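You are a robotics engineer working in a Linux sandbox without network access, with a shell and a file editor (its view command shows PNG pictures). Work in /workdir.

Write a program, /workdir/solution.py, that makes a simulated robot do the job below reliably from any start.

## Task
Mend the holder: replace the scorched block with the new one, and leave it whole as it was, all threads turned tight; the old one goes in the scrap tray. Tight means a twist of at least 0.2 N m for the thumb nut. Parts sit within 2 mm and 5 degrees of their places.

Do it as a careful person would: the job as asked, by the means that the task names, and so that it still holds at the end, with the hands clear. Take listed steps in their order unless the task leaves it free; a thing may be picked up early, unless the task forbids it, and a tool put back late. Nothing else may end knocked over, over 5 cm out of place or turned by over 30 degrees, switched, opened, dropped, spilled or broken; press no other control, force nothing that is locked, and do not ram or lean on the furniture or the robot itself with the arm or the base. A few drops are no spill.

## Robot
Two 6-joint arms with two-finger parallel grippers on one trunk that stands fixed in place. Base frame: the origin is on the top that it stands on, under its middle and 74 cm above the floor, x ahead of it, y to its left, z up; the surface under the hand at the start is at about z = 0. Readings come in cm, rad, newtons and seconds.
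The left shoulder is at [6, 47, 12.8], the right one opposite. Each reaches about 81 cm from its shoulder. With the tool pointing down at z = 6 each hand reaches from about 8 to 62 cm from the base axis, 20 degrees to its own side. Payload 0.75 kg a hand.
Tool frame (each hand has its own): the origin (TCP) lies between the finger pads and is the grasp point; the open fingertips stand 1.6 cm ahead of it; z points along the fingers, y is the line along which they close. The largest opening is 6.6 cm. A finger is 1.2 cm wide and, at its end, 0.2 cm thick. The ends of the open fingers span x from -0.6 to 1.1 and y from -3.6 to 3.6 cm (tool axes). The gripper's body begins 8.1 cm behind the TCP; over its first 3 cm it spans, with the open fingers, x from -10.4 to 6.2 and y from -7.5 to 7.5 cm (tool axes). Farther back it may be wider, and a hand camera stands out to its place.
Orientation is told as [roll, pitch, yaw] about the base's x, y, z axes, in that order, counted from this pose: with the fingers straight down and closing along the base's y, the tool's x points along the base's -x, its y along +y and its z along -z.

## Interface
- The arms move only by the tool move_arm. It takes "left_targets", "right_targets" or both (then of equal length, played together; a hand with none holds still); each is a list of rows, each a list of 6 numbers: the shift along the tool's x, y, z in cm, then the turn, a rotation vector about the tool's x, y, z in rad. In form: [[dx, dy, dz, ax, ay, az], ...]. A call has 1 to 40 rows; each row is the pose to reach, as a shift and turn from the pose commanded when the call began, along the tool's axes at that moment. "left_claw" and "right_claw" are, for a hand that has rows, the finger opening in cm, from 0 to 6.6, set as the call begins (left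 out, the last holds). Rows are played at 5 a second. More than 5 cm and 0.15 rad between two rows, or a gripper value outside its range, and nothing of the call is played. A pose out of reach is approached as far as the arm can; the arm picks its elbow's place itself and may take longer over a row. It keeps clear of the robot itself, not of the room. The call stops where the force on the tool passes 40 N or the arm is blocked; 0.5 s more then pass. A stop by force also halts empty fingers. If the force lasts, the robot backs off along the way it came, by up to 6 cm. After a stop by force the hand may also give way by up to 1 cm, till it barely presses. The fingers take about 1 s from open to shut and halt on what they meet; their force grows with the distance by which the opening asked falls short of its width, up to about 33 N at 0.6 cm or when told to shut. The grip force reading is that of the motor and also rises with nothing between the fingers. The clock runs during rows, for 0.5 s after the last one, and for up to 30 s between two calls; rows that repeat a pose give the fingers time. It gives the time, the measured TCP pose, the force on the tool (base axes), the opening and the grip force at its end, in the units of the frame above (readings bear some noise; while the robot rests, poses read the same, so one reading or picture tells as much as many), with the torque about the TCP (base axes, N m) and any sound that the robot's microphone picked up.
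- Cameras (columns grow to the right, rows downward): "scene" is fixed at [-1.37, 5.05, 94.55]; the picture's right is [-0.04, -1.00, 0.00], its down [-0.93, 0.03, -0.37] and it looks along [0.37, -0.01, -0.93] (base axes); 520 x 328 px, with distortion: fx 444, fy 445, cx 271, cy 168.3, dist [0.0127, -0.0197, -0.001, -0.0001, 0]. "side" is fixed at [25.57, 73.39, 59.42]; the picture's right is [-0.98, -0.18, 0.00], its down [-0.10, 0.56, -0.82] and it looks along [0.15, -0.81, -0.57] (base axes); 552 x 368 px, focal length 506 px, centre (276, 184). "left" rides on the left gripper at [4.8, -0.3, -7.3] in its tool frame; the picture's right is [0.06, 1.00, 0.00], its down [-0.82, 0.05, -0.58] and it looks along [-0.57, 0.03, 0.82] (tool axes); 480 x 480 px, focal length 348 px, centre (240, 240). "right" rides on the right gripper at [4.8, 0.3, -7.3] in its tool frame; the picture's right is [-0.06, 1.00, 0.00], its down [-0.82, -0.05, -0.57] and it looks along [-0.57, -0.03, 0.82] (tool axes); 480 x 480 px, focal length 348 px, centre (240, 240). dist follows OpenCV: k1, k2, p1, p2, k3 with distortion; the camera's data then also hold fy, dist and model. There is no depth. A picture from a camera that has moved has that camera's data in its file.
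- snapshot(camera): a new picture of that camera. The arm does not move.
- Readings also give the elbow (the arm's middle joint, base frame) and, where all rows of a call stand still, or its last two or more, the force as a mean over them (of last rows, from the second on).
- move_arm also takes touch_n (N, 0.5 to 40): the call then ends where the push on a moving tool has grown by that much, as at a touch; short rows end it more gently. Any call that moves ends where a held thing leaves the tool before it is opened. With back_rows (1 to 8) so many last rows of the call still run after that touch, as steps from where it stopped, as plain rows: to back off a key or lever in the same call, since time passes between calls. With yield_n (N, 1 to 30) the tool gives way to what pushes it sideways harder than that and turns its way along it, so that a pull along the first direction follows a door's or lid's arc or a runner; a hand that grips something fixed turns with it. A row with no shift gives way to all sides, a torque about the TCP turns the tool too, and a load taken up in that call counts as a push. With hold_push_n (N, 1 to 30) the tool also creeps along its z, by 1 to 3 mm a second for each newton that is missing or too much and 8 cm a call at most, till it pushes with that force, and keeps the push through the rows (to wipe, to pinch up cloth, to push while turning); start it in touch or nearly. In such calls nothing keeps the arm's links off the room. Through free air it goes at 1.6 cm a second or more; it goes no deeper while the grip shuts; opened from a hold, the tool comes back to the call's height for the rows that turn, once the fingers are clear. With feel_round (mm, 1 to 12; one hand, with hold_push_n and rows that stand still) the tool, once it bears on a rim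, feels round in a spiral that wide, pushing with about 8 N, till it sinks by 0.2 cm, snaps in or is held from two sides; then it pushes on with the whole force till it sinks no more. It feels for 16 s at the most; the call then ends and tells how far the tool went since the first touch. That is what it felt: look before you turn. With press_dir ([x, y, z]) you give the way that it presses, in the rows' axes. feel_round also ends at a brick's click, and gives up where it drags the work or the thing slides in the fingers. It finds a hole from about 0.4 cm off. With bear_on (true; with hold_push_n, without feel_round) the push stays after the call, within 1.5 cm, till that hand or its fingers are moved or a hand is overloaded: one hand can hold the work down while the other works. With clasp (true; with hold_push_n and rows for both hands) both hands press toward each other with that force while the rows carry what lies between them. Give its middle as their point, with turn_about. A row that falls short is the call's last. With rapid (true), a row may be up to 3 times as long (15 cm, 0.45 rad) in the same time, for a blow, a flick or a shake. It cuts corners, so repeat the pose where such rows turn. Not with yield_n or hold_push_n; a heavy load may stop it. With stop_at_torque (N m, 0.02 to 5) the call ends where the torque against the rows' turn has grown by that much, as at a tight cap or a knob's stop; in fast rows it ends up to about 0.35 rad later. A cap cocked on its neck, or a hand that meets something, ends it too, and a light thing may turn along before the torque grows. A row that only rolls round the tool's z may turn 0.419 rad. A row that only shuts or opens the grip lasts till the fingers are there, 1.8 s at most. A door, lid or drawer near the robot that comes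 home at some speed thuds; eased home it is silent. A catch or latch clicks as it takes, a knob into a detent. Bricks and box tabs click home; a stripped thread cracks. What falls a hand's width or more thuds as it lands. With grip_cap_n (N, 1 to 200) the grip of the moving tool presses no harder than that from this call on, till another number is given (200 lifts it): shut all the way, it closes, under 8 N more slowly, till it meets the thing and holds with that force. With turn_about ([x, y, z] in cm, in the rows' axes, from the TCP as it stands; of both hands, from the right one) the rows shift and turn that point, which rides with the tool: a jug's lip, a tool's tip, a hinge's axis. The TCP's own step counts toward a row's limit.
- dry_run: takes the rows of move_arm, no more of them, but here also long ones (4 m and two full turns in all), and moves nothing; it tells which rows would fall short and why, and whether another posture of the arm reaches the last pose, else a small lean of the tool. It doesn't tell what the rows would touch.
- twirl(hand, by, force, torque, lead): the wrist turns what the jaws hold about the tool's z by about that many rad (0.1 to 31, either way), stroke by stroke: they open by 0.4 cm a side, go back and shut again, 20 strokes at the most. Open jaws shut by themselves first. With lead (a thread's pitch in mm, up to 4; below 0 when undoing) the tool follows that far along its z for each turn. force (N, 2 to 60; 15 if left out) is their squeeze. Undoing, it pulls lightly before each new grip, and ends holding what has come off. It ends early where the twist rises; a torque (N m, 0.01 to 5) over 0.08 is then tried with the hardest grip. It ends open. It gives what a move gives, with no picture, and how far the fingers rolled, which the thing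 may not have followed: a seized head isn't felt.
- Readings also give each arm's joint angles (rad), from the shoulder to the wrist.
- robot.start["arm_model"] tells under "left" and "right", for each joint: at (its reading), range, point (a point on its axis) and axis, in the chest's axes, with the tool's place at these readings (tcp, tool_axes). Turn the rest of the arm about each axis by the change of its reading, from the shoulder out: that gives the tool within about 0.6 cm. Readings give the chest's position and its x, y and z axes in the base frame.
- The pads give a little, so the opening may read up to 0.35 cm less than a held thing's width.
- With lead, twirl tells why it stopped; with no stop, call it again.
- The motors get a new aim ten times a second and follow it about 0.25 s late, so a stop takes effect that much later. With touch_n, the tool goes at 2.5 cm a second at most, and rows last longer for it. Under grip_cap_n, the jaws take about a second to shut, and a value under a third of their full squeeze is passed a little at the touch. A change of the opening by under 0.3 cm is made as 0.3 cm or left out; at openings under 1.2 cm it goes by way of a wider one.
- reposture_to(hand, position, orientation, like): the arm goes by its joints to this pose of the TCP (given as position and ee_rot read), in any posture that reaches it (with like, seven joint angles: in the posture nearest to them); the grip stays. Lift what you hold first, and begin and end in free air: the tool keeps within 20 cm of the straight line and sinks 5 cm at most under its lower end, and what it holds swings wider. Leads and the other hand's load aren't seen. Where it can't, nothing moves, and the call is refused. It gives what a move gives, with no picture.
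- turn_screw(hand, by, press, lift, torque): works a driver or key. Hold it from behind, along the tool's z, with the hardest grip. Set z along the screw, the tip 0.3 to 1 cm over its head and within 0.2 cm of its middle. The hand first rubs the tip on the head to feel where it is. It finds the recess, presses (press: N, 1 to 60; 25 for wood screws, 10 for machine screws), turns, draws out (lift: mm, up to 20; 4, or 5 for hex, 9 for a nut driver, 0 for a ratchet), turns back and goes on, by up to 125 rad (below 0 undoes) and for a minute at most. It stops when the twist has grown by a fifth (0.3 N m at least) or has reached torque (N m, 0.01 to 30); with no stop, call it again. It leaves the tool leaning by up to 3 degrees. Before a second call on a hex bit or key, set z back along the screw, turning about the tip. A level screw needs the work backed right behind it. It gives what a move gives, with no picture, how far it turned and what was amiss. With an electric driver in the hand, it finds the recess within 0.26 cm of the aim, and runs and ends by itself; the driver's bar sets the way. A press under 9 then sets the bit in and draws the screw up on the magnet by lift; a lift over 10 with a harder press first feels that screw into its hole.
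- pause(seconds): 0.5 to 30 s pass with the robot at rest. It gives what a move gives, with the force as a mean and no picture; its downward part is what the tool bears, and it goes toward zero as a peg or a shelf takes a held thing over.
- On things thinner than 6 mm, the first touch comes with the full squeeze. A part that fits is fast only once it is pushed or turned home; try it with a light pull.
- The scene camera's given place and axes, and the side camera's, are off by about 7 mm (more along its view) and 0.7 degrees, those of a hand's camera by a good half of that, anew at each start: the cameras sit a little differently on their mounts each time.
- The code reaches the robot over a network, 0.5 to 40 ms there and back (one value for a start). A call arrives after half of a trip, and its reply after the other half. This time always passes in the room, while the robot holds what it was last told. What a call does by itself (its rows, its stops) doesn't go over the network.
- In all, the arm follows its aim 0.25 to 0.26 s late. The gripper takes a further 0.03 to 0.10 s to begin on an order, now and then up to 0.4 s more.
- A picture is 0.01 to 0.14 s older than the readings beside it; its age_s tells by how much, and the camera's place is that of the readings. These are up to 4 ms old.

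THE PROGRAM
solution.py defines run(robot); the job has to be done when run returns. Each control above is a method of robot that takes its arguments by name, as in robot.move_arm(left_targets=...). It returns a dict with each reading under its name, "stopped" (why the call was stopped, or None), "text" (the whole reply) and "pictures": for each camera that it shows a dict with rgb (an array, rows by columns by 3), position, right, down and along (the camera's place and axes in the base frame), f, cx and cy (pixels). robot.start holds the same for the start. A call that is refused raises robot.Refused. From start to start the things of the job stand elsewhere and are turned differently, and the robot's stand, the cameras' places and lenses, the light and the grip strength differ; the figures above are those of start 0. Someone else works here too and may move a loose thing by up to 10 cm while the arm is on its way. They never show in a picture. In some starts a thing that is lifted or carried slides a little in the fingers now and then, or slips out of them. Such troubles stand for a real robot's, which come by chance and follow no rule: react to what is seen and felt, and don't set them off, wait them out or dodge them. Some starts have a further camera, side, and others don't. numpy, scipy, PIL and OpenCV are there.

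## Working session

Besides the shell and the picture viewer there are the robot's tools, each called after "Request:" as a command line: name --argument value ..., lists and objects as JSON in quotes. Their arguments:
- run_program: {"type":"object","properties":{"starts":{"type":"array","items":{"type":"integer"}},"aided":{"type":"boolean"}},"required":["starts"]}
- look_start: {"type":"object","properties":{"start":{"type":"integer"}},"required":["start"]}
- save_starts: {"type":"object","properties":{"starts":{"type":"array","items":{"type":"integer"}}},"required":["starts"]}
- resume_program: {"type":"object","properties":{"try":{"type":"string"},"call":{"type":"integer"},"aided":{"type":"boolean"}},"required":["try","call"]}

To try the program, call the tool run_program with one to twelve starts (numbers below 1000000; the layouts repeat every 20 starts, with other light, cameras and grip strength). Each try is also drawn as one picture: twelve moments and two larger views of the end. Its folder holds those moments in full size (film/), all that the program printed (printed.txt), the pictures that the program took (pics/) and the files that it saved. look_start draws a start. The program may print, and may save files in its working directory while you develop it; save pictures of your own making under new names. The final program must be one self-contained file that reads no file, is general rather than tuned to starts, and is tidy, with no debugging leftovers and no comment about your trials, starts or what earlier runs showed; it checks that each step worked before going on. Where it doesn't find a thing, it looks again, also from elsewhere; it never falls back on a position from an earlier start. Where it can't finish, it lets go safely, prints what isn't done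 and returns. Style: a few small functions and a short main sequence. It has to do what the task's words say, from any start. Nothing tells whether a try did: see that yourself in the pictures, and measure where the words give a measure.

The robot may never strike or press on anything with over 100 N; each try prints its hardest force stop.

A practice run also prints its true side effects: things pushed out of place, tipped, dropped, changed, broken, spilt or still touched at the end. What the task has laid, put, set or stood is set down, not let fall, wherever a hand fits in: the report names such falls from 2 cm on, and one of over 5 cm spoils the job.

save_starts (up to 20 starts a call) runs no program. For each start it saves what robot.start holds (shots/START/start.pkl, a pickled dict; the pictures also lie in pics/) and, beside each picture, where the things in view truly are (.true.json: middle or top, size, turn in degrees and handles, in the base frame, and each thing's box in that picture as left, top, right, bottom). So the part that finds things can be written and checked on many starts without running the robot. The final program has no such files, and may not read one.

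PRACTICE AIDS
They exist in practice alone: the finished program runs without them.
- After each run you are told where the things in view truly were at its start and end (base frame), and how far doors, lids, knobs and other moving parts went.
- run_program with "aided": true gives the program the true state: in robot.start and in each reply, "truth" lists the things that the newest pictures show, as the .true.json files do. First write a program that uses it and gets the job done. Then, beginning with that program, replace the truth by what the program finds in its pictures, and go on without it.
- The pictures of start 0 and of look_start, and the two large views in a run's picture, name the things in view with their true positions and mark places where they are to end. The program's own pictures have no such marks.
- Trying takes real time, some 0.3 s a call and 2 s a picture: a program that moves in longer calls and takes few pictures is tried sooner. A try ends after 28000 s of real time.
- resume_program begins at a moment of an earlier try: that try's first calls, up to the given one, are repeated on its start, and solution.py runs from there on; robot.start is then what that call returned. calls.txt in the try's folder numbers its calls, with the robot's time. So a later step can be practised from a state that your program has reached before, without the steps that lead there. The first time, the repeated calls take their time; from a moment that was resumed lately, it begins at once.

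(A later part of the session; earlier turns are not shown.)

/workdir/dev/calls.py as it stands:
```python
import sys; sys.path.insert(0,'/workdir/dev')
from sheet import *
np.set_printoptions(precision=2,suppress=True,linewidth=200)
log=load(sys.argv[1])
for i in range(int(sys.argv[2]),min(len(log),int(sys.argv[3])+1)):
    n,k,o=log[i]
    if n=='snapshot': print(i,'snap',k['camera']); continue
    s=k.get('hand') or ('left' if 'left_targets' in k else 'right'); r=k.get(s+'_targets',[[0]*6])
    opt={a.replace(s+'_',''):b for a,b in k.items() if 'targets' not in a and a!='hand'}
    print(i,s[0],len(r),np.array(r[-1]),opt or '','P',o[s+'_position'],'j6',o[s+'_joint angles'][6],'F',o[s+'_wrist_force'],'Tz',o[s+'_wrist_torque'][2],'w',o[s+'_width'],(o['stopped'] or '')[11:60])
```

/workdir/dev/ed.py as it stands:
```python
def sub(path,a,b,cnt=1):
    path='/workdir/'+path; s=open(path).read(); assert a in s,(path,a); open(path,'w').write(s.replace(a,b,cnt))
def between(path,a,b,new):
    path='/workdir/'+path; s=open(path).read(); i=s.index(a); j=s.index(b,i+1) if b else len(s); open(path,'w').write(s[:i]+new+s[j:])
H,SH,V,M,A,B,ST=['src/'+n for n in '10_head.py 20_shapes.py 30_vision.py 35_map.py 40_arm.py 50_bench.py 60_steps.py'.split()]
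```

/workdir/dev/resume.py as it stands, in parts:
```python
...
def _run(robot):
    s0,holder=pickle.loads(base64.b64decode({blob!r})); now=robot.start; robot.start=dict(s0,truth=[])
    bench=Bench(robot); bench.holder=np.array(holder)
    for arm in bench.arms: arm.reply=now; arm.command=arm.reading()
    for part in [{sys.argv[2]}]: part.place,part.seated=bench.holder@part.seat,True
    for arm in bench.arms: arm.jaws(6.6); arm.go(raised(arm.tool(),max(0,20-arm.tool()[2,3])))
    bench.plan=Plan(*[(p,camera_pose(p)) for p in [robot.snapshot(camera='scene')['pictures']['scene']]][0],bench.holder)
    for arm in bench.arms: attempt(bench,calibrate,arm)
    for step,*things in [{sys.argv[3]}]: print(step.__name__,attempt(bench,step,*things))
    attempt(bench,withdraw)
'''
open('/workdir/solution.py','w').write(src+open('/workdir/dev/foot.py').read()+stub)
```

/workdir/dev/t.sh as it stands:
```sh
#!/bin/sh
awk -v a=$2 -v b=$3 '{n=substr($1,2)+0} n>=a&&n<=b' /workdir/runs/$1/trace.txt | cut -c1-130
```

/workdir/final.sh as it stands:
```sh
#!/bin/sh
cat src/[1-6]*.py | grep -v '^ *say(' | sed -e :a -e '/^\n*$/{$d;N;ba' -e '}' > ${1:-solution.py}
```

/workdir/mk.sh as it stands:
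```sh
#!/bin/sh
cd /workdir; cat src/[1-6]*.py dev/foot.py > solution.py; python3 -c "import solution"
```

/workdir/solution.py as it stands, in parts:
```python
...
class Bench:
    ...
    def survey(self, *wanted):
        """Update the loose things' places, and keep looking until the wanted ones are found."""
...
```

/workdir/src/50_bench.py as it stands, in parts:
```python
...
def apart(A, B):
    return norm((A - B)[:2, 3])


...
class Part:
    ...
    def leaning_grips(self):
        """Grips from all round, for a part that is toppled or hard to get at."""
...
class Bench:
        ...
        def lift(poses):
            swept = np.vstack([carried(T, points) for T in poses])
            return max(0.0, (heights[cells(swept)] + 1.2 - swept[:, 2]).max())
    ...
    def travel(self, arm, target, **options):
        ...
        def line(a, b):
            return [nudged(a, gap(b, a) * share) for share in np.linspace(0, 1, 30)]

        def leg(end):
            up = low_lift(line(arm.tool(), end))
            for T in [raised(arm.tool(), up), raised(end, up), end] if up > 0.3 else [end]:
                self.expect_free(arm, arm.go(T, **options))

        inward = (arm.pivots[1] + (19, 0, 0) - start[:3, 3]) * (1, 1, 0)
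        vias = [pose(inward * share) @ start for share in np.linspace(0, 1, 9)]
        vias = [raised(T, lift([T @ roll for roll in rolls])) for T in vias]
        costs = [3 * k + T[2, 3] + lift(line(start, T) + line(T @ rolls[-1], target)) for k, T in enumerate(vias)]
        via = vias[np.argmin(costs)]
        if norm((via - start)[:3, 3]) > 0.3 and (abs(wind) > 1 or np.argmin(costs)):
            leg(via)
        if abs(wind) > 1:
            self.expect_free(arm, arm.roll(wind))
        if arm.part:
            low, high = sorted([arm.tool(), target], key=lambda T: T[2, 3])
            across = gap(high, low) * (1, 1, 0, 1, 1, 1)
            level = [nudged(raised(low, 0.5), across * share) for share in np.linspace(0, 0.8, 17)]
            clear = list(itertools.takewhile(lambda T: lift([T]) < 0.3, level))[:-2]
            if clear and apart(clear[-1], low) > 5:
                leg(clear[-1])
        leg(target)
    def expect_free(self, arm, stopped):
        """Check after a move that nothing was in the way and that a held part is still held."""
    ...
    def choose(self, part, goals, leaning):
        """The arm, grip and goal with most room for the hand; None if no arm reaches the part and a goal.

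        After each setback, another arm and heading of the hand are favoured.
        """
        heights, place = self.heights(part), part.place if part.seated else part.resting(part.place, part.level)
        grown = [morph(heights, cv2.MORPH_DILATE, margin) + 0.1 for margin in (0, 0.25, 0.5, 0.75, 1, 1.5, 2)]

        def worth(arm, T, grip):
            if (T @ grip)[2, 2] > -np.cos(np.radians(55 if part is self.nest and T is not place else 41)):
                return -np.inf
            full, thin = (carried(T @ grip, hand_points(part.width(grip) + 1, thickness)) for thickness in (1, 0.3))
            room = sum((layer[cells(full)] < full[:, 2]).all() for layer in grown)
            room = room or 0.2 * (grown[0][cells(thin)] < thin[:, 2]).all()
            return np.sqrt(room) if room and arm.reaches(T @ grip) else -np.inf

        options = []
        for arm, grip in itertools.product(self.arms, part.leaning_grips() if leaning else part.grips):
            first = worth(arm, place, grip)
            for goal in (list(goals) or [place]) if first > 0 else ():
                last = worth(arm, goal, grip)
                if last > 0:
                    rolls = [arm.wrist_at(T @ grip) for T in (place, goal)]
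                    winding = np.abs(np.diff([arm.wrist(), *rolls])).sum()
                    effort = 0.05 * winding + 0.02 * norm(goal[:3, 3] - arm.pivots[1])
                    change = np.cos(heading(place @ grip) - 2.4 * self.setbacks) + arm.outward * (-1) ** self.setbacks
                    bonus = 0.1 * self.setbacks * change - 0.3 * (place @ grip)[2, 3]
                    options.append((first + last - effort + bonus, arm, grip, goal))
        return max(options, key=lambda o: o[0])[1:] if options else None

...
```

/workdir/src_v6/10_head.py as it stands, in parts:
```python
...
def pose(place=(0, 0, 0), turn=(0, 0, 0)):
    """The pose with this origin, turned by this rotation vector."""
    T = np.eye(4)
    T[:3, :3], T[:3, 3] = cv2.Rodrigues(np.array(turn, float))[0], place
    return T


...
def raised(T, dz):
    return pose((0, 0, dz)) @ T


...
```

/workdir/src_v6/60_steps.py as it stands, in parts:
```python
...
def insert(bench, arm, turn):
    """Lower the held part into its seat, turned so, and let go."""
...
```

```bash
cd /workdir && dev/t.sh 038_start19 40 117 | grep -v " fit \| find \| turn "; python3 dev/calls.py 38:19 44 84 | cut -c1-150
```

```text
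[41] > survey new block
[43] > pick new block
[43] > scout new block
[45]  sight new block 1.41 0.83 tilt 0 | 1.33 0.81 tilt 20 | [10.95  1.82  1.13] cpu 4
[45] > stand_up new block
[45] > straddle new block
[48]  sight new block 1.53 0.95 tilt 0 | [10.98  2.27  1.15] cpu 0
[50]  sight new block 1.56 0.98 tilt 0 | [11.06  2.09  1.14] cpu 0
[57] held 0.93 [0.03 0.02 3.02] [ 0.3 -0.1]
[57] > insert right
[59] TROUBLE the hand did not get where it was sent
[59] > let_go
[59] > set_down right
[61] held 0.95 [0.06 0.01 3.13] [-0.3  0.1]
[62] TROUBLE the hand did not get where it was sent
[62] > set_down right
[66] held 0.94 [0.05 0.02 3.13] [-0.3  0.1]
[69] STOP row 6 (right hand): touch
[75] > survey new block
[77] > pick new block
[77] > scout new block
[79]  sight new block 1.39 0.86 tilt 0 | 1.23 0.79 tilt 23 | [11.89  1.74  1.16] cpu 3
[79] > stand_up new block
[79] > straddle new block
[80] TROUBLE the hand did not get where it was sent
[80] > let_go
[80] > survey new block
[82] > pick new block
[82] > scout new block
[84]  sight new block 1.46 0.88 tilt 0 | 1.34 0.83 tilt 22 | [11.84  1.58  1.14] cpu 3
[84] > stand_up new block
[84] > straddle new block
[88]  sight new block 1.62 1.00 tilt 0 | [11.87  1.62  1.22] cpu 0
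[90]  sight new block 1.59 0.99 tilt 0 | [11.9   1.75  1.26] cpu 0
[99] held 0.98 [-0.04  0.02  3.09] [ 0.4 -0.5]
[99] > insert left
[105] held 0.83 [-0.06 -0.01  3.14] [ 0.6 -0. ]
[107] press 0.55 [ 0.5  0.6 -5.5  0.2  0.  -0.1] [-0.8 -0.3  1. ]
[108] press -0.03 [ 0.3  0.8  0.3  0.1 -0.1 -0.2] [-0.2  1.3  5.7]
[113] > let_go
44 l 16 [ 14.62 -42.88  15.26  -0.02   0.     1.2 ] {'claw': 6.6} P [13.04, 5.57, 9.24] j6 0.243 F [0.3, 2.4, -0.5] Tz 0.02 w 6.58 
45 snap left
46 l 16 [ 34.07  29.86 -14.32   0.02   0.01  -1.18]  P [27.37, 47.39, 23.61] j6 -0.042 F [-1.3, -0.6, -1.8] Tz 0.04 w 6.58 
47 r 18 [10.3  48.4  16.93  0.07 -0.04 -0.62] {'claw': 6.6} P [13.33, 1.41, 7.38] j6 0.782 F [-0.5, -3.5, -0.2] Tz -0.03 w 6.58 
48 snap right
49 r 1 [-0.72  0.88  1.45 -0.02 -0.01 -0.02] {'claw': 3.8099999999999996} P [13.42, 2.71, 5.92] j6 0.75 F [0.1, -3.3, 0.2] Tz -0.03 w 3.79 
50 snap right
51 r 3 [ 0.41 -0.37  1.03 -0.    0.01  0.02] {'touch_n': 12} P [13.35, 2.33, 4.69] j6 0.759 F [-0.2, 1.7, 0.8] Tz 0.03 w 3.79 
52 r 3 [-0.01  0.14  2.35  0.    0.01  0.01] {'touch_n': 12} P [13.27, 2.54, 2.91] j6 0.77 F [0.5, 0.0, 1.6] Tz 0.06 w 3.79 
53 r 2 [ 0.06 -0.14  0.14  0.01  0.   -0.01] {'touch_n': 12} P [13.3, 2.46, 2.79] j6 0.766 F [-1.3, 0.8, 0.9] Tz -0.08 w 3.79 
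54 r 1 [0. 0. 0. 0. 0. 0.] {'grip_cap_n': 34, 'claw': 0.0} P [13.33, 2.41, 2.72] j6 0.766 F [-0.7, -0.5, 4.7] Tz 0.02 w 2.47 
55 r 3 [-0.36  0.2  -1.83 -0.02 -0.02  0.  ] {'touch_n': 25} P [13.3, 2.25, 2.89] j6 0.764 F [0.7, 1.3, -1.9] Tz 0.0 w 2.59 
56 r 4 [ 0.01 -0.02 -0.6   0.   -0.    0.  ] {'touch_n': 25} P [13.39, 2.2, 3.37] j6 0.764 F [-0.4, -0.2, -2.6] Tz -0.04 w 2.47 
57 snap right
58 r 1 [ 0.25 -0.4   0.23  0.02  0.02 -0.  ]  P [13.37, 1.9, 3.57] j6 0.764 F [-0.2, 2.1, -1.9] Tz -0.02 w 2.47 
59 r 26 [  0.86  -1.6  -30.79  -0.     0.     0.  ]  P [13.33, 2.02, 26.07] j6 0.75 F [0.5, -2.1, -0.8] Tz -0.07 w 2.47 
60 r 18 [-1.49  0.74 21.41 -0.01 -0.   -0.01]  P [14.39, 2.48, 5.04] j6 0.735 F [0.4, 0.8, -0.4] Tz -0.02 w 2.47 
61 snap right
62 r 3 [0.53 0.2  2.48 0.01 0.01 0.  ] {'touch_n': 12} P [14.36, 2.31, 2.9] j6 0.737 F [0.4, 0.0, 8.7] Tz 0.0 w 2.47 
63 r 2 [-0.36 -0.14 -1.55 -0.   -0.01 -0.  ]  P [14.31, 1.99, 3.19] j6 0.737 F [-0.8, -2.2, -0.5] Tz 0.01 w 2.47 
64 r 2 [ 0.06 -0.02 -2.15 -0.01 -0.01 -0.  ]  P [14.27, 1.89, 4.26] j6 0.737 F [0.8, 1.7, -2.6] Tz 0.01 w 2.47 
65 r 1 [-0.15  0.11  0.17 -0.02 -0.02 -0.  ]  P [14.36, 2.37, 4.62] j6 0.737 F [1.3, 4.7, -0.2] Tz 0.02 w 2.47 
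66 snap right
67 r 3 [ 0.29  0.06  2.05  0.01  0.02 -0.  ] {'touch_n': 12} P [14.36, 2.45, 3.95] j6 0.735 F [-0.4, -0.8, 0.6] Tz -0.02 w 2.47 
68 r 2 [0.05 0.08 0.24 0.   0.   0.  ] {'touch_n': 12} P [14.34, 2.39, 3.66] j6 0.737 F [0.3, 0.2, 0.8] Tz 0.0 w 2.47 
69 r 9 [ 0.09 -0.17  2.09  0.01  0.01  0.  ] {'touch_n': 4} P [14.34, 2.3, 2.87] j6 0.738 F [0.3, 0.4, 2.5] Tz 0.04 w 2.47 row 6 (right hand): the for
70 r 2 [-0.15 -0.12 -0.   -0.   -0.01  0.  ]  P [14.22, 2.03, 2.96] j6 0.738 F [0.2, -2.0, 0.9] Tz -0.04 w 2.47 
71 r 1 [0. 0. 0. 0. 0. 0.] {'grip_cap_n': 34, 'claw': 3.814841351642669} P [14.3, 1.97, 2.93] j6 0.738 F [-0.1, -2.3, 0.2] Tz -0.03 w 3.79 
72 r 4 [ 0.08 -0.16 -3.69  0.    0.   -0.  ]  P [14.27, 1.73, 5.51] j6 0.737 F [-0.1, 0.5, -1.7] Tz 0.0 w 3.79 
73 r 2 [ 0.13 -0.14  0.65  0.01  0.01  0.  ]  P [14.28, 1.68, 5.55] j6 0.737 F [0.0, 0.7, -0.6] Tz 0.01 w 3.79 
74 r 1 [0. 0. 0. 0. 0. 0.] {'grip_cap_n': 34, 'claw': 4.79} P [14.26, 1.64, 5.57] j6 0.737 F [-0.3, -1.6, -1.0] Tz 0.0 w 4.78 
75 r 4 [ 0.06 -0.15 -3.7  -0.01 -0.01 -0.  ]  P [14.2, 1.73, 8.66] j6 0.737 F [-0.4, 0.2, -1.7] Tz -0.02 w 4.78 
76 r 18 [ 21.1  -45.75 -11.11  -0.07   0.03   0.64]  P [26.29, -46.1, 23.31] j6 -0.017 F [-1.4, 0.5, -1.3] Tz -0.07 w 4.78 
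77 snap scene
78 r 17 [ 8.65 47.08 15.76  0.1   0.02 -1.8 ] {'claw': 6.6} P [15.56, 0.43, 8.63] j6 -0.44 F [-1.3, -3.6, -0.3] Tz -0.03 w 6.58 
79 snap right
80 r 9 [  1.87  -0.13 -24.98   0.    -0.     0.01] {'claw': 6.6} P [15.42, 0.21, 28.09] j6 -0.468 F [-1.4, -3.5, -1.1] Tz -0.03 w 6.58 
81 r 16 [47.17  1.35  6.96 -0.08 -0.    1.79]  P [26.49, -45.93, 23.72] j6 0.005 F [1.0, -0.3, 1.2] Tz -0.03 w 6.58 
82 snap scene
83 l 16 [ 13.88 -43.05  15.19  -0.02  -0.     1.19] {'claw': 6.6} P [13.74, 4.96, 9.08] j6 0.222 F [-1.1, 3.1, -0.2] Tz 0.05 w 6.58 
84 snap left
```

```bash
cd /workdir && python3 - <<'E'
import sys; sys.path.insert(0,'dev')
from ed import *
between(B,'        inward = (arm.pivots[1] + (19','        if abs(wind) > 1:\n            self.expect_free(arm, arm.roll','''        def cost(via):
            turning = [via @ roll for roll in rolls]
            return apart(via, start) + via[2, 3] + lift(turning) + lift(line(start, via) + line(turning[-1], target))

        inward = (arm.pivots[1] + (19, 0, 0) - start[:3, 3]) * (1, 1, 0)
        vias = [pose(inward * share) @ start for share in np.linspace(0, 1, 9)]
        via = min((raised(T, low_lift([T @ roll for roll in rolls])) for T in vias), key=cost)
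        if apart(via, start) > 0.3 or abs(wind) > 1 and (via - start)[2, 3] > 0.3:
            leg(via)
''')
sub(B,'return apart(via, start) + via[2, 3] + lift(turning) + lift(line(start, via) + line(turning[-1], target))','''climb = via[2, 3] + lift(turning) + lift(line(start, via) + line(turning[-1], target))
            return climb + 0.6 * apart(via, start)''')
E
awk 'length>120' src/*.py; python3 dev/resume.py 37:19 "" "(fit,bench.new)"
```

```text
(no output)
```

Request:
resume_program --try "037_start19" --call 237 --aided true

```text
start 19: the program ran to its end; ended at 524 s after 80 calls; force stops 0; side effects: none; picture: runs/039_start19/film.png
truly, at the start (base frame, cm): block middle [12.6, 3.3, 1.7], turned 36.0 degrees; connector nest middle [24.5, 0.0, 4.2], turned -90.0 degrees; thumb nut middle [24.5, 6.4, 4.6], turned -90.0 degrees; thumb nut middle [24.5, -6.4, 4.6], turned -90.0 degrees; scorched block middle [24.5, 0.0, 3.1], turned -90.0 degrees; scrap tray top [22.0, -24.1, 0.4], turned -97.0 degrees; scrap tray middle [22.0, -24.1, 1.4], turned -97.0 degrees; test holder leaflet middle [55.0, 10.5, 13.3], turned -75.0 degrees; parts bin middle [32.0, -57.0, 5.0], turned -92.0 degrees
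truly, at the end (base frame, cm): block middle [24.5, 0.0, 3.1], turned -90.0 degrees; connector nest middle [31.3, -2.6, 1.8], turned -85.0 degrees; thumb nut middle [25.0, 15.5, 0.8], turned -172.0 degrees; thumb nut middle [38.7, -1.1, 0.8], turned 79.0 degrees; scorched block middle [19.5, -19.9, 2.4], turned -94.0 degrees; scrap tray top [22.0, -24.1, 0.4], turned -97.0 degrees; parts bin middle [32.0, 56.0, 5.0], turned -88.0 degrees; parts bin middle [32.0, -57.0, 5.0], turned -92.0 degrees; scrap tray middle [22.0, -24.1, 1.4], turned -97.0 degrees; harness clip middle [58.9, -54.6, 1.2], turned -20.0 degrees; parts bin middle [61.0, -57.0, 5.0], turned -88.0 degrees; harness clip middle [61.1, -59.8, 1.2], turned 10.0 degrees
fit True
```

```bash
cd /workdir && cp -r src src_v7 && ./mk.sh
```

```text
(no output)
```

Request:
run_program --starts '[96,97,98,99,100,101,102,103,104,105,106,107]'

```text
start 96: the program ran to its end; ended at 760 s after 494 calls; force stops 0; side effects: none; picture: runs/040_start96/film.png
truly, at the start (base frame, cm): block middle [21.7, 13.7, 1.7], turned -128.0 degrees; connector nest middle [29.5, 0.0, 4.2], turned -90.0 degrees; thumb nut middle [29.5, 6.4, 4.6], turned -90.0 degrees; thumb nut middle [29.5, -6.4, 4.6], turned -90.0 degrees; scorched block middle [29.5, 0.0, 3.1], turned -90.0 degrees; scrap tray top [28.1, -24.5, 0.4], turned -117.0 degrees; scrap tray middle [28.1, -24.5, 1.4], turned -117.0 degrees; test holder leaflet middle [54.4, 4.2, 13.3], turned -93.0 degrees
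truly, at the end (base frame, cm): block middle [29.5, 0.0, 3.1], turned -90.0 degrees; connector nest middle [29.5, 0.0, 4.2], turned -90.0 degrees; thumb nut middle [29.5, 6.4, 4.6], turned 46.0 degrees; thumb nut middle [29.5, -6.4, 4.6], turned -12.0 degrees; scorched block middle [28.1, -24.7, 2.1], turned -117.0 degrees; scrap tray top [28.1, -24.5, 0.4], turned -117.0 degrees; parts bin middle [37.0, 56.0, 5.0], turned -88.0 degrees; parts bin middle [37.0, -57.0, 5.0], turned -92.0 degrees; scrap tray middle [28.1, -24.5, 1.4], turned -117.0 degrees
The holder is mended.

start 97: the program ran to its end; ended at 764 s after 486 calls; force stops 0; side effects: none; picture: runs/040_start97/film.png
truly, at the start (base frame, cm): block middle [18.5, 2.8, 1.7], turned -38.0 degrees; connector nest middle [24.5, 10.0, 4.2], turned -90.0 degrees; thumb nut middle [24.5, 16.4, 4.6], turned -90.0 degrees; thumb nut middle [24.5, 3.6, 4.6], turned -90.0 degrees; scorched block middle [24.5, 10.0, 3.1], turned -90.0 degrees; scrap tray top [27.2, -10.9, 0.4], turned -76.0 degrees; scrap tray middle [27.2, -10.9, 1.4], turned -76.0 degrees; test holder leaflet middle [53.1, 14.6, 13.3], turned -100.0 degrees
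truly, at the end (base frame, cm): block middle [24.5, 10.0, 3.1], turned -90.0 degrees; connector nest middle [24.5, 9.9, 4.2], turned -90.0 degrees; thumb nut middle [24.5, 16.4, 4.6], turned 39.0 degrees; thumb nut middle [24.5, 3.6, 4.6], turned 39.0 degrees; scorched block middle [25.9, -11.4, 2.1], turned -75.0 degrees; scrap tray top [27.2, -10.9, 0.4], turned -76.0 degrees; parts bin middle [32.0, -47.0, 5.0], turned -92.0 degrees; parts bin middle [32.0, 66.0, 5.0], turned -88.0 degrees; harness clip middle [58.9, -44.6, 1.2], turned -20.0 degrees; parts bin middle [61.0, -47.0, 5.0], turned -88.0 degrees; harness clip middle [61.1, -49.8, 1.2], turned 10.0 degrees; test holder leaflet middle [53.1, 14.6, 13.3], turned -100.0 degrees; scrap tray middle [27.2, -10.9, 1.4], turned -76.0 degrees
The holder is mended.

start 98: the program ran to its end; ended at 1718 s after 999 calls; force stops 0; side effects: none; picture: runs/040_start98/film.png
truly, at the start (base frame, cm): block middle [32.5, 1.4, 1.7], turned 97.0 degrees; connector nest middle [24.5, 0.0, 4.2], turned -90.0 degrees; thumb nut middle [24.5, 6.4, 4.6], turned -90.0 degrees; thumb nut middle [24.5, -6.4, 4.6], turned -90.0 degrees; scorched block middle [24.5, 0.0, 3.1], turned -90.0 degrees; scrap tray top [22.9, -23.8, 0.4], turned -98.0 degrees; test holder leaflet middle [51.8, 7.5, 13.3], turned -108.0 degrees; scrap tray middle [22.9, -23.8, 1.4], turned -98.0 degrees; parts bin middle [32.0, -57.0, 5.0], turned -92.0 degrees
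truly, at the end (base frame, cm): block middle [24.5, 0.0, 3.1], turned 90.0 degrees; connector nest middle [24.5, -0.1, 4.2], turned -90.0 degrees; thumb nut middle [24.5, 6.4, 4.6], turned 45.0 degrees; thumb nut middle [24.5, -6.4, 4.6], turned 130.0 degrees; scorched block middle [22.8, -25.1, 2.1], turned -98.0 degrees; scrap tray top [22.9, -23.8, 0.4], turned -98.0 degrees; parts bin middle [32.0, 56.0, 5.0], turned -88.0 degrees; parts bin middle [32.0, -57.0, 5.0], turned -92.0 degrees; scrap tray middle [22.9, -23.8, 1.4], turned -98.0 degrees; harness clip middle [58.9, -54.6, 1.2], turned -20.0 degrees
[108] Trouble: the thumb nut slipped out of the fingers
[409] Trouble: the thumb nut does not stay upright
[515] Trouble: the thumb nut does not stay upright
[642] Trouble: the thumb nut does not stay upright
[759] Trouble: the thumb nut does not stay upright
[812] Trouble: the thumb nut slipped out of the fingers
The holder is mended.

start 99: the program ran to its end; ended at 753 s after 471 calls; force stops 0; side effects: none; picture: runs/040_start99/film.png
truly, at the start (base frame, cm): block middle [12.6, 3.3, 1.7], turned 36.0 degrees; connector nest middle [24.5, 0.0, 4.2], turned -90.0 degrees; thumb nut middle [24.5, 6.4, 4.6], turned -90.0 degrees; thumb nut middle [24.5, -6.4, 4.6], turned -90.0 degrees; scorched block middle [24.5, 0.0, 3.1], turned -90.0 degrees; scrap tray top [22.0, -24.1, 0.4], turned -97.0 degrees; test holder leaflet middle [55.0, 10.5, 13.3], turned -75.0 degrees; scrap tray middle [22.0, -24.1, 1.4], turned -97.0 degrees
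truly, at the end (base frame, cm): block middle [24.5, 0.0, 3.1], turned 90.0 degrees; connector nest middle [24.6, 0.0, 4.2], turned -90.0 degrees; thumb nut middle [24.5, 6.4, 4.6], turned 18.0 degrees; thumb nut middle [24.5, -6.4, 4.6], turned 129.0 degrees; scorched block middle [22.2, -24.9, 2.1], turned -97.0 degrees; scrap tray top [22.0, -24.1, 0.4], turned -97.0 degrees; parts bin middle [32.0, -57.0, 5.0], turned -92.0 degrees; parts bin middle [32.0, 56.0, 5.0], turned -88.0 degrees; scrap tray middle [22.0, -24.1, 1.4], turned -97.0 degrees; harness clip middle [58.9, -54.6, 1.2], turned -20.0 degrees; parts bin middle [61.0, -57.0, 5.0], turned -88.0 degrees
The holder is mended.

start 100: the program ran to its end; ended at 795 s after 501 calls; force stops 0; side effects: none; picture: runs/040_start100/film.png
truly, at the start (base frame, cm): block middle [38.4, 3.7, 1.7], turned -133.0 degrees; connector nest middle [29.5, 10.0, 4.2], turned -90.0 degrees; thumb nut middle [29.5, 16.4, 4.6], turned -90.0 degrees; thumb nut middle [29.5, 3.6, 4.6], turned -90.0 degrees; scorched block middle [29.5, 10.0, 3.1], turned -90.0 degrees; scrap tray top [32.6, -14.4, 0.4], turned -105.0 degrees; scrap tray middle [32.6, -14.4, 1.4], turned -105.0 degrees; test holder leaflet middle [63.0, 9.6, 13.3], turned -101.0 degrees; parts bin middle [37.0, 66.0, 5.0], turned -88.0 degrees
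truly, at the end (base frame, cm): block middle [29.5, 10.0, 3.1], turned -90.0 degrees; connector nest middle [29.5, 9.9, 4.2], turned -90.0 degrees; thumb nut middle [29.5, 16.4, 4.6], turned 37.0 degrees; thumb nut middle [29.5, 3.6, 4.6], turned 39.0 degrees; scorched block middle [31.5, -13.8, 2.1], turned -105.0 degrees; scrap tray top [32.6, -14.4, 0.4], turned -105.0 degrees; parts bin middle [37.0, -47.0, 5.0], turned -92.0 degrees; parts bin middle [37.0, 66.0, 5.0], turned -88.0 degrees; scrap tray middle [32.6, -14.4, 1.4], turned -105.0 degrees
The holder is mended.

start 101: the program ran to its end; ended at 772 s after 487 calls; force stops 0; side effects: none; picture: runs/040_start101/film.png
truly, at the start (base frame, cm): block middle [31.6, 12.4, 1.7], turned -45.0 degrees; connector nest middle [24.5, 5.0, 4.2], turned -90.0 degrees; thumb nut middle [24.5, 11.4, 4.6], turned -90.0 degrees; thumb nut middle [24.5, -1.4, 4.6], turned -90.0 degrees; scorched block middle [24.5, 5.0, 3.1], turned -90.0 degrees; scrap tray top [32.9, -17.2, 0.4], turned -105.0 degrees; scrap tray middle [32.9, -17.2, 1.4], turned -105.0 degrees; test holder leaflet middle [56.0, -1.1, 13.3], turned -89.0 degrees
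truly, at the end (base frame, cm): block middle [24.5, 5.0, 3.1], turned -90.0 degrees; connector nest middle [24.5, 5.0, 4.2], turned -90.0 degrees; thumb nut middle [24.5, 11.4, 4.6], turned 6.0 degrees; thumb nut middle [24.5, -1.4, 4.6], turned 176.0 degrees; scorched block middle [32.9, -18.5, 2.1], turned -104.0 degrees; scrap tray top [32.9, -17.2, 0.4], turned -105.0 degrees; parts bin middle [32.0, -52.0, 5.0], turned -92.0 degrees; parts bin middle [32.0, 61.0, 5.0], turned -88.0 degrees; scrap tray middle [32.9, -17.2, 1.4], turned -105.0 degrees; harness clip middle [58.9, -49.6, 1.2], turned -20.0 degrees; parts bin middle [61.0, -52.0, 5.0], turned -88.0 degrees; harness clip middle [61.1, -54.8, 1.2], turned 10.0 degrees
The holder is mended.

start 102: the program ran to its end; ended at 794 s after 516 calls; force stops 0; side effects: none; picture: runs/040_start102/film.png
truly, at the start (base frame, cm): block middle [37.4, 5.9, 1.7], turned 168.0 degrees; connector nest middle [29.5, 5.0, 4.2], turned -90.0 degrees; thumb nut middle [29.5, 11.4, 4.6], turned -90.0 degrees; thumb nut middle [29.5, -1.4, 4.6], turned -90.0 degrees; scorched block middle [29.5, 5.0, 3.1], turned -90.0 degrees; scrap tray top [29.6, -13.3, 0.4], turned 176.0 degrees; scrap tray middle [29.6, -13.3, 1.4], turned 176.0 degrees; test holder leaflet middle [59.4, -1.1, 13.3], turned -104.0 degrees
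truly, at the end (base frame, cm): block middle [29.5, 5.0, 3.1], turned 90.0 degrees; connector nest middle [29.5, 5.0, 4.2], turned -90.0 degrees; thumb nut middle [29.5, 11.4, 4.6], turned 36.0 degrees; thumb nut middle [29.5, -1.4, 4.6], turned 169.0 degrees; scorched block middle [29.5, -14.6, 2.1], turned -94.0 degrees; scrap tray top [29.6, -13.3, 0.4], turned 176.0 degrees; parts bin middle [37.0, -52.0, 5.0], turned -92.0 degrees; parts bin middle [37.0, 61.0, 5.0], turned -88.0 degrees; scrap tray middle [29.6, -13.3, 1.4], turned 176.0 degrees
[425] Trouble: the thumb nut is not where it was
The holder is mended.

start 103: the program ran to its end; ended at 744 s after 476 calls; force stops 0; side effects: none; picture: runs/040_start103/film.png
truly, at the start (base frame, cm): block middle [39.1, 8.4, 1.7], turned -36.0 degrees; connector nest middle [29.5, 15.0, 4.2], turned -90.0 degrees; thumb nut middle [29.5, 21.4, 4.6], turned -90.0 degrees; thumb nut middle [29.5, 8.6, 4.6], turned -90.0 degrees; scorched block middle [29.5, 15.0, 3.1], turned -90.0 degrees; scrap tray top [25.3, -6.9, 0.4], turned -70.0 degrees; scrap tray middle [25.3, -6.9, 1.4], turned -70.0 degrees; test holder leaflet middle [59.1, 2.6, 13.3], turned -79.0 degrees; parts bin middle [37.0, -42.0, 5.0], turned -92.0 degrees
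truly, at the end (base frame, cm): block middle [29.5, 15.0, 3.1], turned -90.0 degrees; connector nest middle [29.5, 15.0, 4.2], turned -90.0 degrees; thumb nut middle [29.5, 21.4, 4.6], turned 45.0 degrees; thumb nut middle [29.5, 8.6, 4.6], turned 33.0 degrees; scorched block middle [25.2, -6.7, 2.1], turned -69.0 degrees; scrap tray top [25.3, -6.9, 0.4], turned -70.0 degrees; parts bin middle [37.0, -42.0, 5.0], turned -92.0 degrees; harness clip middle [63.9, -39.6, 1.2], turned -20.0 degrees; scrap tray middle [25.3, -6.9, 1.4], turned -70.0 degrees
The holder is mended.

start 104: the program ran to its end; ended at 803 s after 518 calls; force stops 0; side effects: none; picture: runs/040_start104/film.png
truly, at the start (base frame, cm): block middle [40.7, 40.9, 1.7], turned 11.0 degrees; connector nest middle [29.5, 15.0, 4.2], turned -90.0 degrees; thumb nut middle [29.5, 21.4, 4.6], turned -90.0 degrees; thumb nut middle [29.5, 8.6, 4.6], turned -90.0 degrees; scorched block middle [29.5, 15.0, 3.1], turned -90.0 degrees; scrap tray top [34.7, -7.8, 0.4], turned -96.0 degrees; scrap tray middle [34.7, -7.8, 1.4], turned -96.0 degrees; test holder leaflet middle [59.8, 19.1, 13.3], turned -107.0 degrees; parts bin middle [37.0, 71.0, 5.0], turned -88.0 degrees
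truly, at the end (base frame, cm): block middle [29.5, 15.0, 3.1], turned -90.0 degrees; connector nest middle [29.6, 15.0, 4.2], turned -90.0 degrees; thumb nut middle [29.5, 21.4, 4.6], turned 55.0 degrees; thumb nut middle [29.5, 8.6, 4.6], turned -48.0 degrees; scorched block middle [34.8, -7.9, 2.1], turned -96.0 degrees; scrap tray top [34.7, -7.8, 0.4], turned -96.0 degrees; parts bin middle [37.0, -42.0, 5.0], turned -92.0 degrees; parts bin middle [37.0, 71.0, 5.0], turned -88.0 degrees; test holder leaflet middle [59.8, 19.1, 13.3], turned -107.0 degrees; harness clip middle [63.9, -39.6, 1.2], turned -20.0 degrees
[432] Trouble: the thumb nut is not where it was
The holder is mended.

start 105: the program ran to its end; ended at 802 s after 512 calls; force stops 0; side effects: none; picture: runs/040_start105/film.png
truly, at the start (base frame, cm): block middle [36.8, 6.9, 1.7], turned 121.0 degrees; connector nest middle [24.5, 5.0, 4.2], turned -90.0 degrees; thumb nut middle [24.5, 11.4, 4.6], turned -90.0 degrees; thumb nut middle [24.5, -1.4, 4.6], turned -90.0 degrees; scorched block middle [24.5, 5.0, 3.1], turned -90.0 degrees; scrap tray top [33.8, -12.2, 0.4], turned -82.0 degrees; scrap tray middle [33.8, -12.2, 1.4], turned -82.0 degrees; test holder leaflet middle [58.0, 6.8, 13.3], turned -77.0 degrees
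truly, at the end (base frame, cm): block middle [24.5, 5.0, 3.1], turned 90.0 degrees; connector nest middle [24.5, 5.0, 4.2], turned -90.0 degrees; thumb nut middle [24.5, 11.4, 4.6], turned -110.0 degrees; thumb nut middle [24.5, -1.4, 4.6], turned 43.0 degrees; scorched block middle [34.2, -14.0, 2.1], turned -82.0 degrees; scrap tray top [33.8, -12.2, 0.4], turned -82.0 degrees; parts bin middle [32.0, -52.0, 5.0], turned -92.0 degrees; parts bin middle [32.0, 61.0, 5.0], turned -88.0 degrees; harness clip middle [58.9, -49.6, 1.2], turned -20.0 degrees; parts bin middle [61.0, -52.0, 5.0], turned -88.0 degrees; harness clip middle [61.1, -54.8, 1.2], turned 10.0 degrees; scrap tray middle [33.8, -12.2, 1.4], turned -82.0 degrees
[174] Trouble: the thumb nut slipped out of the fingers
The holder is mended.

start 106: the program ran to its end; ended at 985 s after 613 calls; force stops 0; side effects: none; picture: runs/040_start106/film.png
truly, at the start (base frame, cm): block middle [26.2, 17.0, 1.7], turned 169.0 degrees; connector nest middle [29.5, 5.0, 4.2], turned -90.0 degrees; thumb nut middle [29.5, 11.4, 4.6], turned -90.0 degrees; thumb nut middle [29.5, -1.4, 4.6], turned -90.0 degrees; scorched block middle [29.5, 5.0, 3.1], turned -90.0 degrees; scrap tray top [42.1, 6.0, 0.4], turned -106.0 degrees; scrap tray middle [42.1, 6.0, 1.4], turned -106.0 degrees; test holder leaflet middle [62.0, 0.1, 13.3], turned -93.0 degrees
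truly, at the end (base frame, cm): block middle [29.5, 5.0, 3.1], turned 90.0 degrees; connector nest middle [29.5, 4.9, 4.2], turned -90.0 degrees; thumb nut middle [29.5, 11.4, 4.6], turned -99.0 degrees; thumb nut middle [29.5, -1.4, 4.6], turned 171.0 degrees; scorched block middle [42.2, 6.0, 2.1], turned -106.0 degrees; scrap tray top [42.1, 6.0, 0.4], turned -106.0 degrees; parts bin middle [37.0, -52.0, 5.0], turned -92.0 degrees; parts bin middle [37.0, 61.0, 5.0], turned -88.0 degrees; harness clip middle [63.9, -49.6, 1.2], turned -20.0 degrees
[429] Trouble: the thumb nut slipped out of the fingers
The holder is mended.

start 107: the program ran to its end; ended at 771 s after 485 calls; force stops 0; side effects: none; picture: runs/040_start107/film.png
truly, at the start (base frame, cm): block middle [35.9, -10.7, 1.7], turned 126.0 degrees; connector nest middle [29.5, 0.0, 4.2], turned -90.0 degrees; thumb nut middle [29.5, 6.4, 4.6], turned -90.0 degrees; thumb nut middle [29.5, -6.4, 4.6], turned -90.0 degrees; scorched block middle [29.5, 0.0, 3.1], turned -90.0 degrees; scrap tray top [15.7, -13.1, 0.4], turned 40.0 degrees; test holder leaflet middle [58.8, 1.8, 13.3], turned -105.0 degrees; scrap tray middle [15.7, -13.1, 1.4], turned 40.0 degrees
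truly, at the end (base frame, cm): block middle [29.5, 0.0, 3.1], turned 90.0 degrees; connector nest middle [29.5, 0.0, 4.2], turned -90.0 degrees; thumb nut middle [29.5, 6.4, 4.6], turned 42.0 degrees; thumb nut middle [29.5, -6.4, 4.6], turned 172.0 degrees; scorched block middle [15.8, -12.5, 2.1], turned -50.0 degrees; scrap tray top [15.7, -13.1, 0.4], turned 40.0 degrees; parts bin middle [37.0, 56.0, 5.0], turned -88.0 degrees; parts bin middle [37.0, -57.0, 5.0], turned -92.0 degrees; scrap tray middle [15.7, -13.1, 1.4], turned 40.0 degrees
The holder is mended.
```

```bash
cd /workdir && dev/t.sh 040_start98 320 470 | grep -v " fit \| find \| turn \|> " | cut -c1-100; dev/t.sh 040_start102 418 440 | grep -v " fit \| find \| turn "; dev/t.sh 040_start104 425 445 | grep -v " fit \| find \| turn "
```

```text
[322] held 0.8 [0.56 0.01 1.1 ] [-35.    0.5]
[324] STOP row 4 (right hand): touch
[330]  sight thumb nut 1.18 0.73 tilt 90 | 0.75 0.44 tilt 180 | [ 34.96 -37.44   1.28] cpu 3
[332]  sight thumb nut 1.37 0.95 tilt 90 | [ 34.77 -37.42   1.22] cpu 0
[334]  sight thumb nut 1.14 0.76 tilt 90 | [ 34.75 -37.46   1.13] cpu 0
[343] held 1.3 [0.18 0.76 1.09] [  0.5 -57.3]
[347] held 0.85 [0.15 0.76 1.14] [  0.8 -57.3]
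[349] STOP row 6 (right hand): touch
[356]  sight thumb nut 1.20 0.75 tilt 90 | 0.78 0.45 tilt 180 | [ 34.99 -37.9    1.29] cpu 3
[358]  sight thumb nut 1.34 0.92 tilt 90 | [ 34.87 -37.92   1.21] cpu 0
[360]  sight thumb nut 1.29 0.88 tilt 90 | [ 34.77 -37.96   1.23] cpu 0
[369] held 0.76 [0.33 0.78 1.08] [  1.2 -57.3]
[373] held 0.85 [0.45 0.78 0.91] [  1.7 -57.3]
[375] STOP row 5 (right hand): touch
[382]  sight thumb nut 1.22 0.76 tilt 90 | 0.79 0.50 tilt 48 | [ 34.9  -37.91   1.3 ] cpu 4
[384]  sight thumb nut 1.30 0.89 tilt 90 | [ 34.76 -37.92   1.2 ] cpu 0
[386]  sight thumb nut 1.12 0.74 tilt 90 | [ 34.7  -37.96   1.1 ] cpu 0
[396] held 0.85 [0.23 0.77 1.36] [  0.6 -57.3]
[400] held 0.83 [0.23 0.77 1.36] [  0.9 -57.3]
[402] STOP row 8 (right hand): touch
[409]  sight thumb nut 1.17 0.73 tilt 90 | 0.74 0.46 tilt 109 | [ 34.98 -37.8    1.26] cpu 4
[409] TROUBLE the thumb nut does not stay upright
[416]  sight thumb nut 1.32 0.88 tilt 90 | 0.87 0.59 tilt 20 | [ 34.9  -37.7    1.21] cpu 5
[418]  sight thumb nut 1.25 0.83 tilt 90 | [ 34.78 -37.84   1.2 ] cpu 0
[420]  sight thumb nut 1.23 0.84 tilt 91 | [ 34.78 -37.81   1.17] cpu 0
[426] held 1.37 [0.26 0.79 1.1 ] [  0.7 -57.3]
[430] held 0.66 [0.02 0.78 1.65] [  1.1 -57.3]
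[433] STOP row 9 (right hand): touch
[440]  sight thumb nut 1.30 0.85 tilt 90 | 0.86 0.58 tilt 19 | [ 34.91 -37.72   1.23] cpu 4
[442]  sight thumb nut 1.41 0.96 tilt 90 | [ 34.81 -37.84   1.31] cpu 0
[444]  sight thumb nut 1.34 0.90 tilt 90 | [ 34.78 -37.86   1.32] cpu 0
[452] held 1.0 [0.36 0.77 0.86] [  0.8 -57.3]
[454] held 0.91 [0.36 0.77 0.86] [  0.9 -57.3]
[457] STOP row 5 (right hand): touch
[464]  sight thumb nut 1.28 0.83 tilt 90 | 0.86 0.58 tilt 19 | [ 34.72 -37.74   1.25] cpu 5
[466]  sight thumb nut 1.35 0.92 tilt 90 | [ 34.62 -37.85   1.23] cpu 0
[468]  sight thumb nut 1.34 0.92 tilt 91 | [ 34.56 -37.87   1.24] cpu 0
[418] > start_thread thumb nut
[418] > pick thumb nut
[418] > scout thumb nut
[420]  sight thumb nut 1.34 0.91 tilt 0 | 0.91 0.52 tilt 180 | [30.07 20.99  0.78] cpu 5
[420] > stand_up thumb nut
[420] > straddle thumb nut
[422]  sight thumb nut 1.19 0.74 tilt 0 | [29.97 21.    0.91] cpu 0
[424]  sight thumb nut 0.00 0.00 tilt 0 | [28.94 22.01  0.91] cpu 0
[425]  sight thumb nut 0.02 0.00 tilt 0 | 0.00 0.00 tilt 90 | [27.7  19.04  1.04] cpu 5
[425] TROUBLE the thumb nut is not where it was
[425] > let_go
[428] > screw_on thumb nut
[428] > survey thumb nut
[430] > start_thread thumb nut
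[430] > pick thumb nut
[430] > scout thumb nut
[433]  sight thumb nut 1.37 0.93 tilt 0 | 0.96 0.71 tilt 19 | [25.16 19.36  0.86] cpu 4
[433] > stand_up thumb nut
[433] > straddle thumb nut
[436]  sight thumb nut 1.26 0.83 tilt 0 | [25.12 19.33  0.83] cpu 0
[438]  sight thumb nut 1.30 0.86 tilt 0 | [25.08 19.33  0.9 ] cpu 0
[426] > start_thread thumb nut
[426] > pick thumb nut
[426] > scout thumb nut
[429]  sight thumb nut 1.37 0.95 tilt 0 | 0.95 0.55 tilt 179 | [18.3  20.38  0.73] cpu 5
[429] > stand_up thumb nut
[429] > straddle thumb nut
[431]  sight thumb nut -0.03 0.00 tilt 0 | [19.42 18.89  0.73] cpu 0
[432]  sight thumb nut 0.45 0.00 tilt 124 | 0.44 0.00 tilt 56 | [22.46 17.72  1.28] cpu 5
[432] TROUBLE the thumb nut is not where it was
[432] > let_go
[435] > screw_on thumb nut
[435] > survey thumb nut
[438] > start_thread thumb nut
[438] > pick thumb nut
[438] > scout thumb nut
[441]  sight thumb nut 1.30 0.88 tilt 0 | 1.00 0.76 tilt 18 | [ 8.91 19.35  0.77] cpu 4
[441] > stand_up thumb nut
[441] > straddle thumb nut
[444]  sight thumb nut 1.25 0.87 tilt 0 | 1.02 0.86 tilt 17 | [ 9.05 19.47  0.65] cpu 0
```

```bash
cd /workdir && python3 - <<'E'
import sys; sys.path.insert(0,'dev')
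from ed import *
between(B,'        options = []\n        for arm, grip in itertools.product(self.arms, part.leaning','                last = worth','''        def dead_end(T):
            """Whether the part would lie on its side, with no room to take it from its top."""
            return abs(T[2, 2]) < 0.3 and all(worth(arm, T, grip) < 0 for arm in self.arms for grip in grips
                                              if -grip[2, 2] > T[2, 2] + 0.55)

        grips, options = part.leaning_grips() if leaning else part.grips, []
        goals = [(goal, dead_end(goal)) for goal in goals] or [(place, False)]
        for arm, grip in itertools.product(self.arms, grips):
            first = worth(arm, place, grip)
            for goal, dead in goals if first > 0 else ():
''')
sub(B,'bonus = 0.1 * self.setbacks * change - 0.3 * (place @ grip)[2, 3]','bonus = 0.1 * self.setbacks * change - 0.3 * (place @ grip)[2, 3] - 4 * dead')
E
awk 'length>120' src/*.py; grep -n "" runs/040_start98/calls.txt | sed -n '283,330p' | grep snap; dev/t.sh 040_start98 285 322 | grep -v " fit \| find \| turn " | cut -c1-100
```

```text
291:291 468.6 s snapshot
292:292 468.9 s snapshot
298:298 476.2 s snapshot
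301:301 482.1 s snapshot
304:304 495.6 s snapshot
306:306 502.7 s snapshot
314:314 511.3 s snapshot
322:322 525.0 s snapshot
330:330 536.5 s snapshot
[285] press 1.74 [ -0.1   0.1 -17.4  -0.   -0.1   0. ] [ 0.4 -0.8 -0.8]
[286] press 0.96 [ 0.1 -0.8 -9.6  0.1  0.   0. ] [ 0.4 -0.8  0.2]
[287] press 0.05 [-0.4  0.5 -0.5 -0.1 -0.1  0. ] [ 1.1  0.4 -0.2]
[292] > screw_on thumb nut
[292] > survey thumb nut
[298] > start_thread thumb nut
[298] > pick thumb nut
[298] > scout thumb nut
[301]  sight thumb nut 1.25 0.89 tilt 180 | 1.06 0.74 tilt 24 | [18.65 -8.42  0.3 ] cpu 3
[301] > stand_up thumb nut
[301] > straddle thumb nut
[304]  sight thumb nut 1.21 0.88 tilt 180 | 1.12 0.80 tilt 0 | [18.84 -8.6   0.21] cpu 0
[306]  sight thumb nut 1.13 0.83 tilt 180 | 1.02 0.76 tilt 0 | [18.85 -8.61  0.15] cpu 0
[309] STOP row 4 (right hand): touch
[314] held 0.69 [0.46 0.01 1.33] [-35.4   0.7]
[314] > set_down right
[322] held 0.8 [0.56 0.01 1.1 ] [-35.    0.5]
```

```bash
cd /workdir && python3 dev/resume.py 40:98 "bench.new,bench.nest" "(screw_on,bench.nuts[0])"; python3 - <<'E'
s=open('/workdir/solution.py').read()
s=s.replace("    for step,*things in [","    bench.survey(*bench.nuts); bench.nuts.sort(key=lambda n:n.place[1,3])\n    for step,*things in [").replace("robot.start=dict(s0,truth=[])","robot.start=s0")
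open('/workdir/solution.py','w').write(s)
E
```

```text
(no output)
```

Request:
resume_program --try "040_start98" --call 298

```text
start 98: the program ran to its end; ended at 849 s after 204 calls; force stops 0; side effects: none; picture: runs/041_start98/film.png
truly, at the start (base frame, cm): block middle [32.5, 1.4, 1.7], turned 97.0 degrees; connector nest middle [24.5, 0.0, 4.2], turned -90.0 degrees; thumb nut middle [24.5, 6.4, 4.6], turned -90.0 degrees; thumb nut middle [24.5, -6.4, 4.6], turned -90.0 degrees; scorched block middle [24.5, 0.0, 3.1], turned -90.0 degrees; scrap tray top [22.9, -23.8, 0.4], turned -98.0 degrees; test holder leaflet middle [51.8, 7.5, 13.3], turned -108.0 degrees; scrap tray middle [22.9, -23.8, 1.4], turned -98.0 degrees; parts bin middle [32.0, -57.0, 5.0], turned -92.0 degrees
truly, at the end (base frame, cm): block middle [24.5, 0.0, 3.1], turned 90.0 degrees; connector nest middle [24.5, -0.1, 4.2], turned -90.0 degrees; thumb nut middle [24.7, 15.2, 0.8], turned -170.0 degrees; thumb nut middle [24.5, 6.4, 4.6], turned -154.0 degrees; scorched block middle [22.8, -25.1, 2.1], turned -98.0 degrees; scrap tray top [22.9, -23.8, 0.4], turned -98.0 degrees; parts bin middle [32.0, -57.0, 5.0], turned -92.0 degrees; parts bin middle [32.0, 56.0, 5.0], turned -88.0 degrees; scrap tray middle [22.9, -23.8, 1.4], turned -98.0 degrees; harness clip middle [58.9, -54.6, 1.2], turned -20.0 degrees; parts bin middle [61.0, -57.0, 5.0], turned -88.0 degrees
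screw_on True
```

```bash
cd /workdir && dev/t.sh 041_start98 40 140 | grep -v " fit \| find \| turn \|> " | cut -c1-100
```

```text
[47]  sight thumb nut 1.26 0.90 tilt 179 | 1.01 0.58 tilt 0 | [18.76 -8.41  0.3 ] cpu 4
[54]  sight thumb nut 1.12 0.74 tilt 179 | 0.99 0.57 tilt 0 | [18.54 -8.06  0.34] cpu 0
[56]  sight thumb nut 1.09 0.71 tilt 178 | [18.58 -8.04  0.35] cpu 0
[69] held 0.71 [-0.49 -0.01  0.86] [35.2  0.6]
[77] held 0.7 [-0.5   0.    0.88] [35.   0.5]
[79] STOP row 7 (left hand): touch
[88]  sight thumb nut 1.25 0.81 tilt 90 | 0.87 0.57 tilt 109 | [32.21 33.24  1.3 ] cpu 4
[93]  sight thumb nut 1.31 0.84 tilt 90 | [32.34 33.16  1.27] cpu 0
[95]  sight thumb nut 1.25 0.77 tilt 90 | [32.32 33.27  1.34] cpu 0
[102] held 0.85 [-0.5  -0.01  1.65] [45.5  0.3]
[105] held 0.76 [-0.55  0.01  1.73] [46.4  0.2]
[108] STOP row 6 (left hand): touch
[117]  sight thumb nut 1.29 0.87 tilt 0 | 0.90 0.51 tilt 180 | [32.37 32.17  0.78] cpu 4
[119]  sight thumb nut 1.29 0.86 tilt 0 | [32.34 32.23  0.85] cpu 0
[121]  sight thumb nut 1.41 0.96 tilt 0 | [32.3  32.3   0.92] cpu 0
[128] held 0.78 [-0.11  0.    2.06] [ 0.  -0.9]
[134] held 0.94 [-0.13  0.01  2.09] [ 0.5 -0.7]
[134] grip [-0.13  0.01  2.09] [ 0.53 -0.65]
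```

```bash
cd /workdir && rm -rf src_v7 && cp -r src src_v7 && ./final.sh final_v7.py && cat src/[1-6]*.py dev/foot.py dev/drop2.py > solution.py && python3 -c "import solution"
```

```text
(no output)
```

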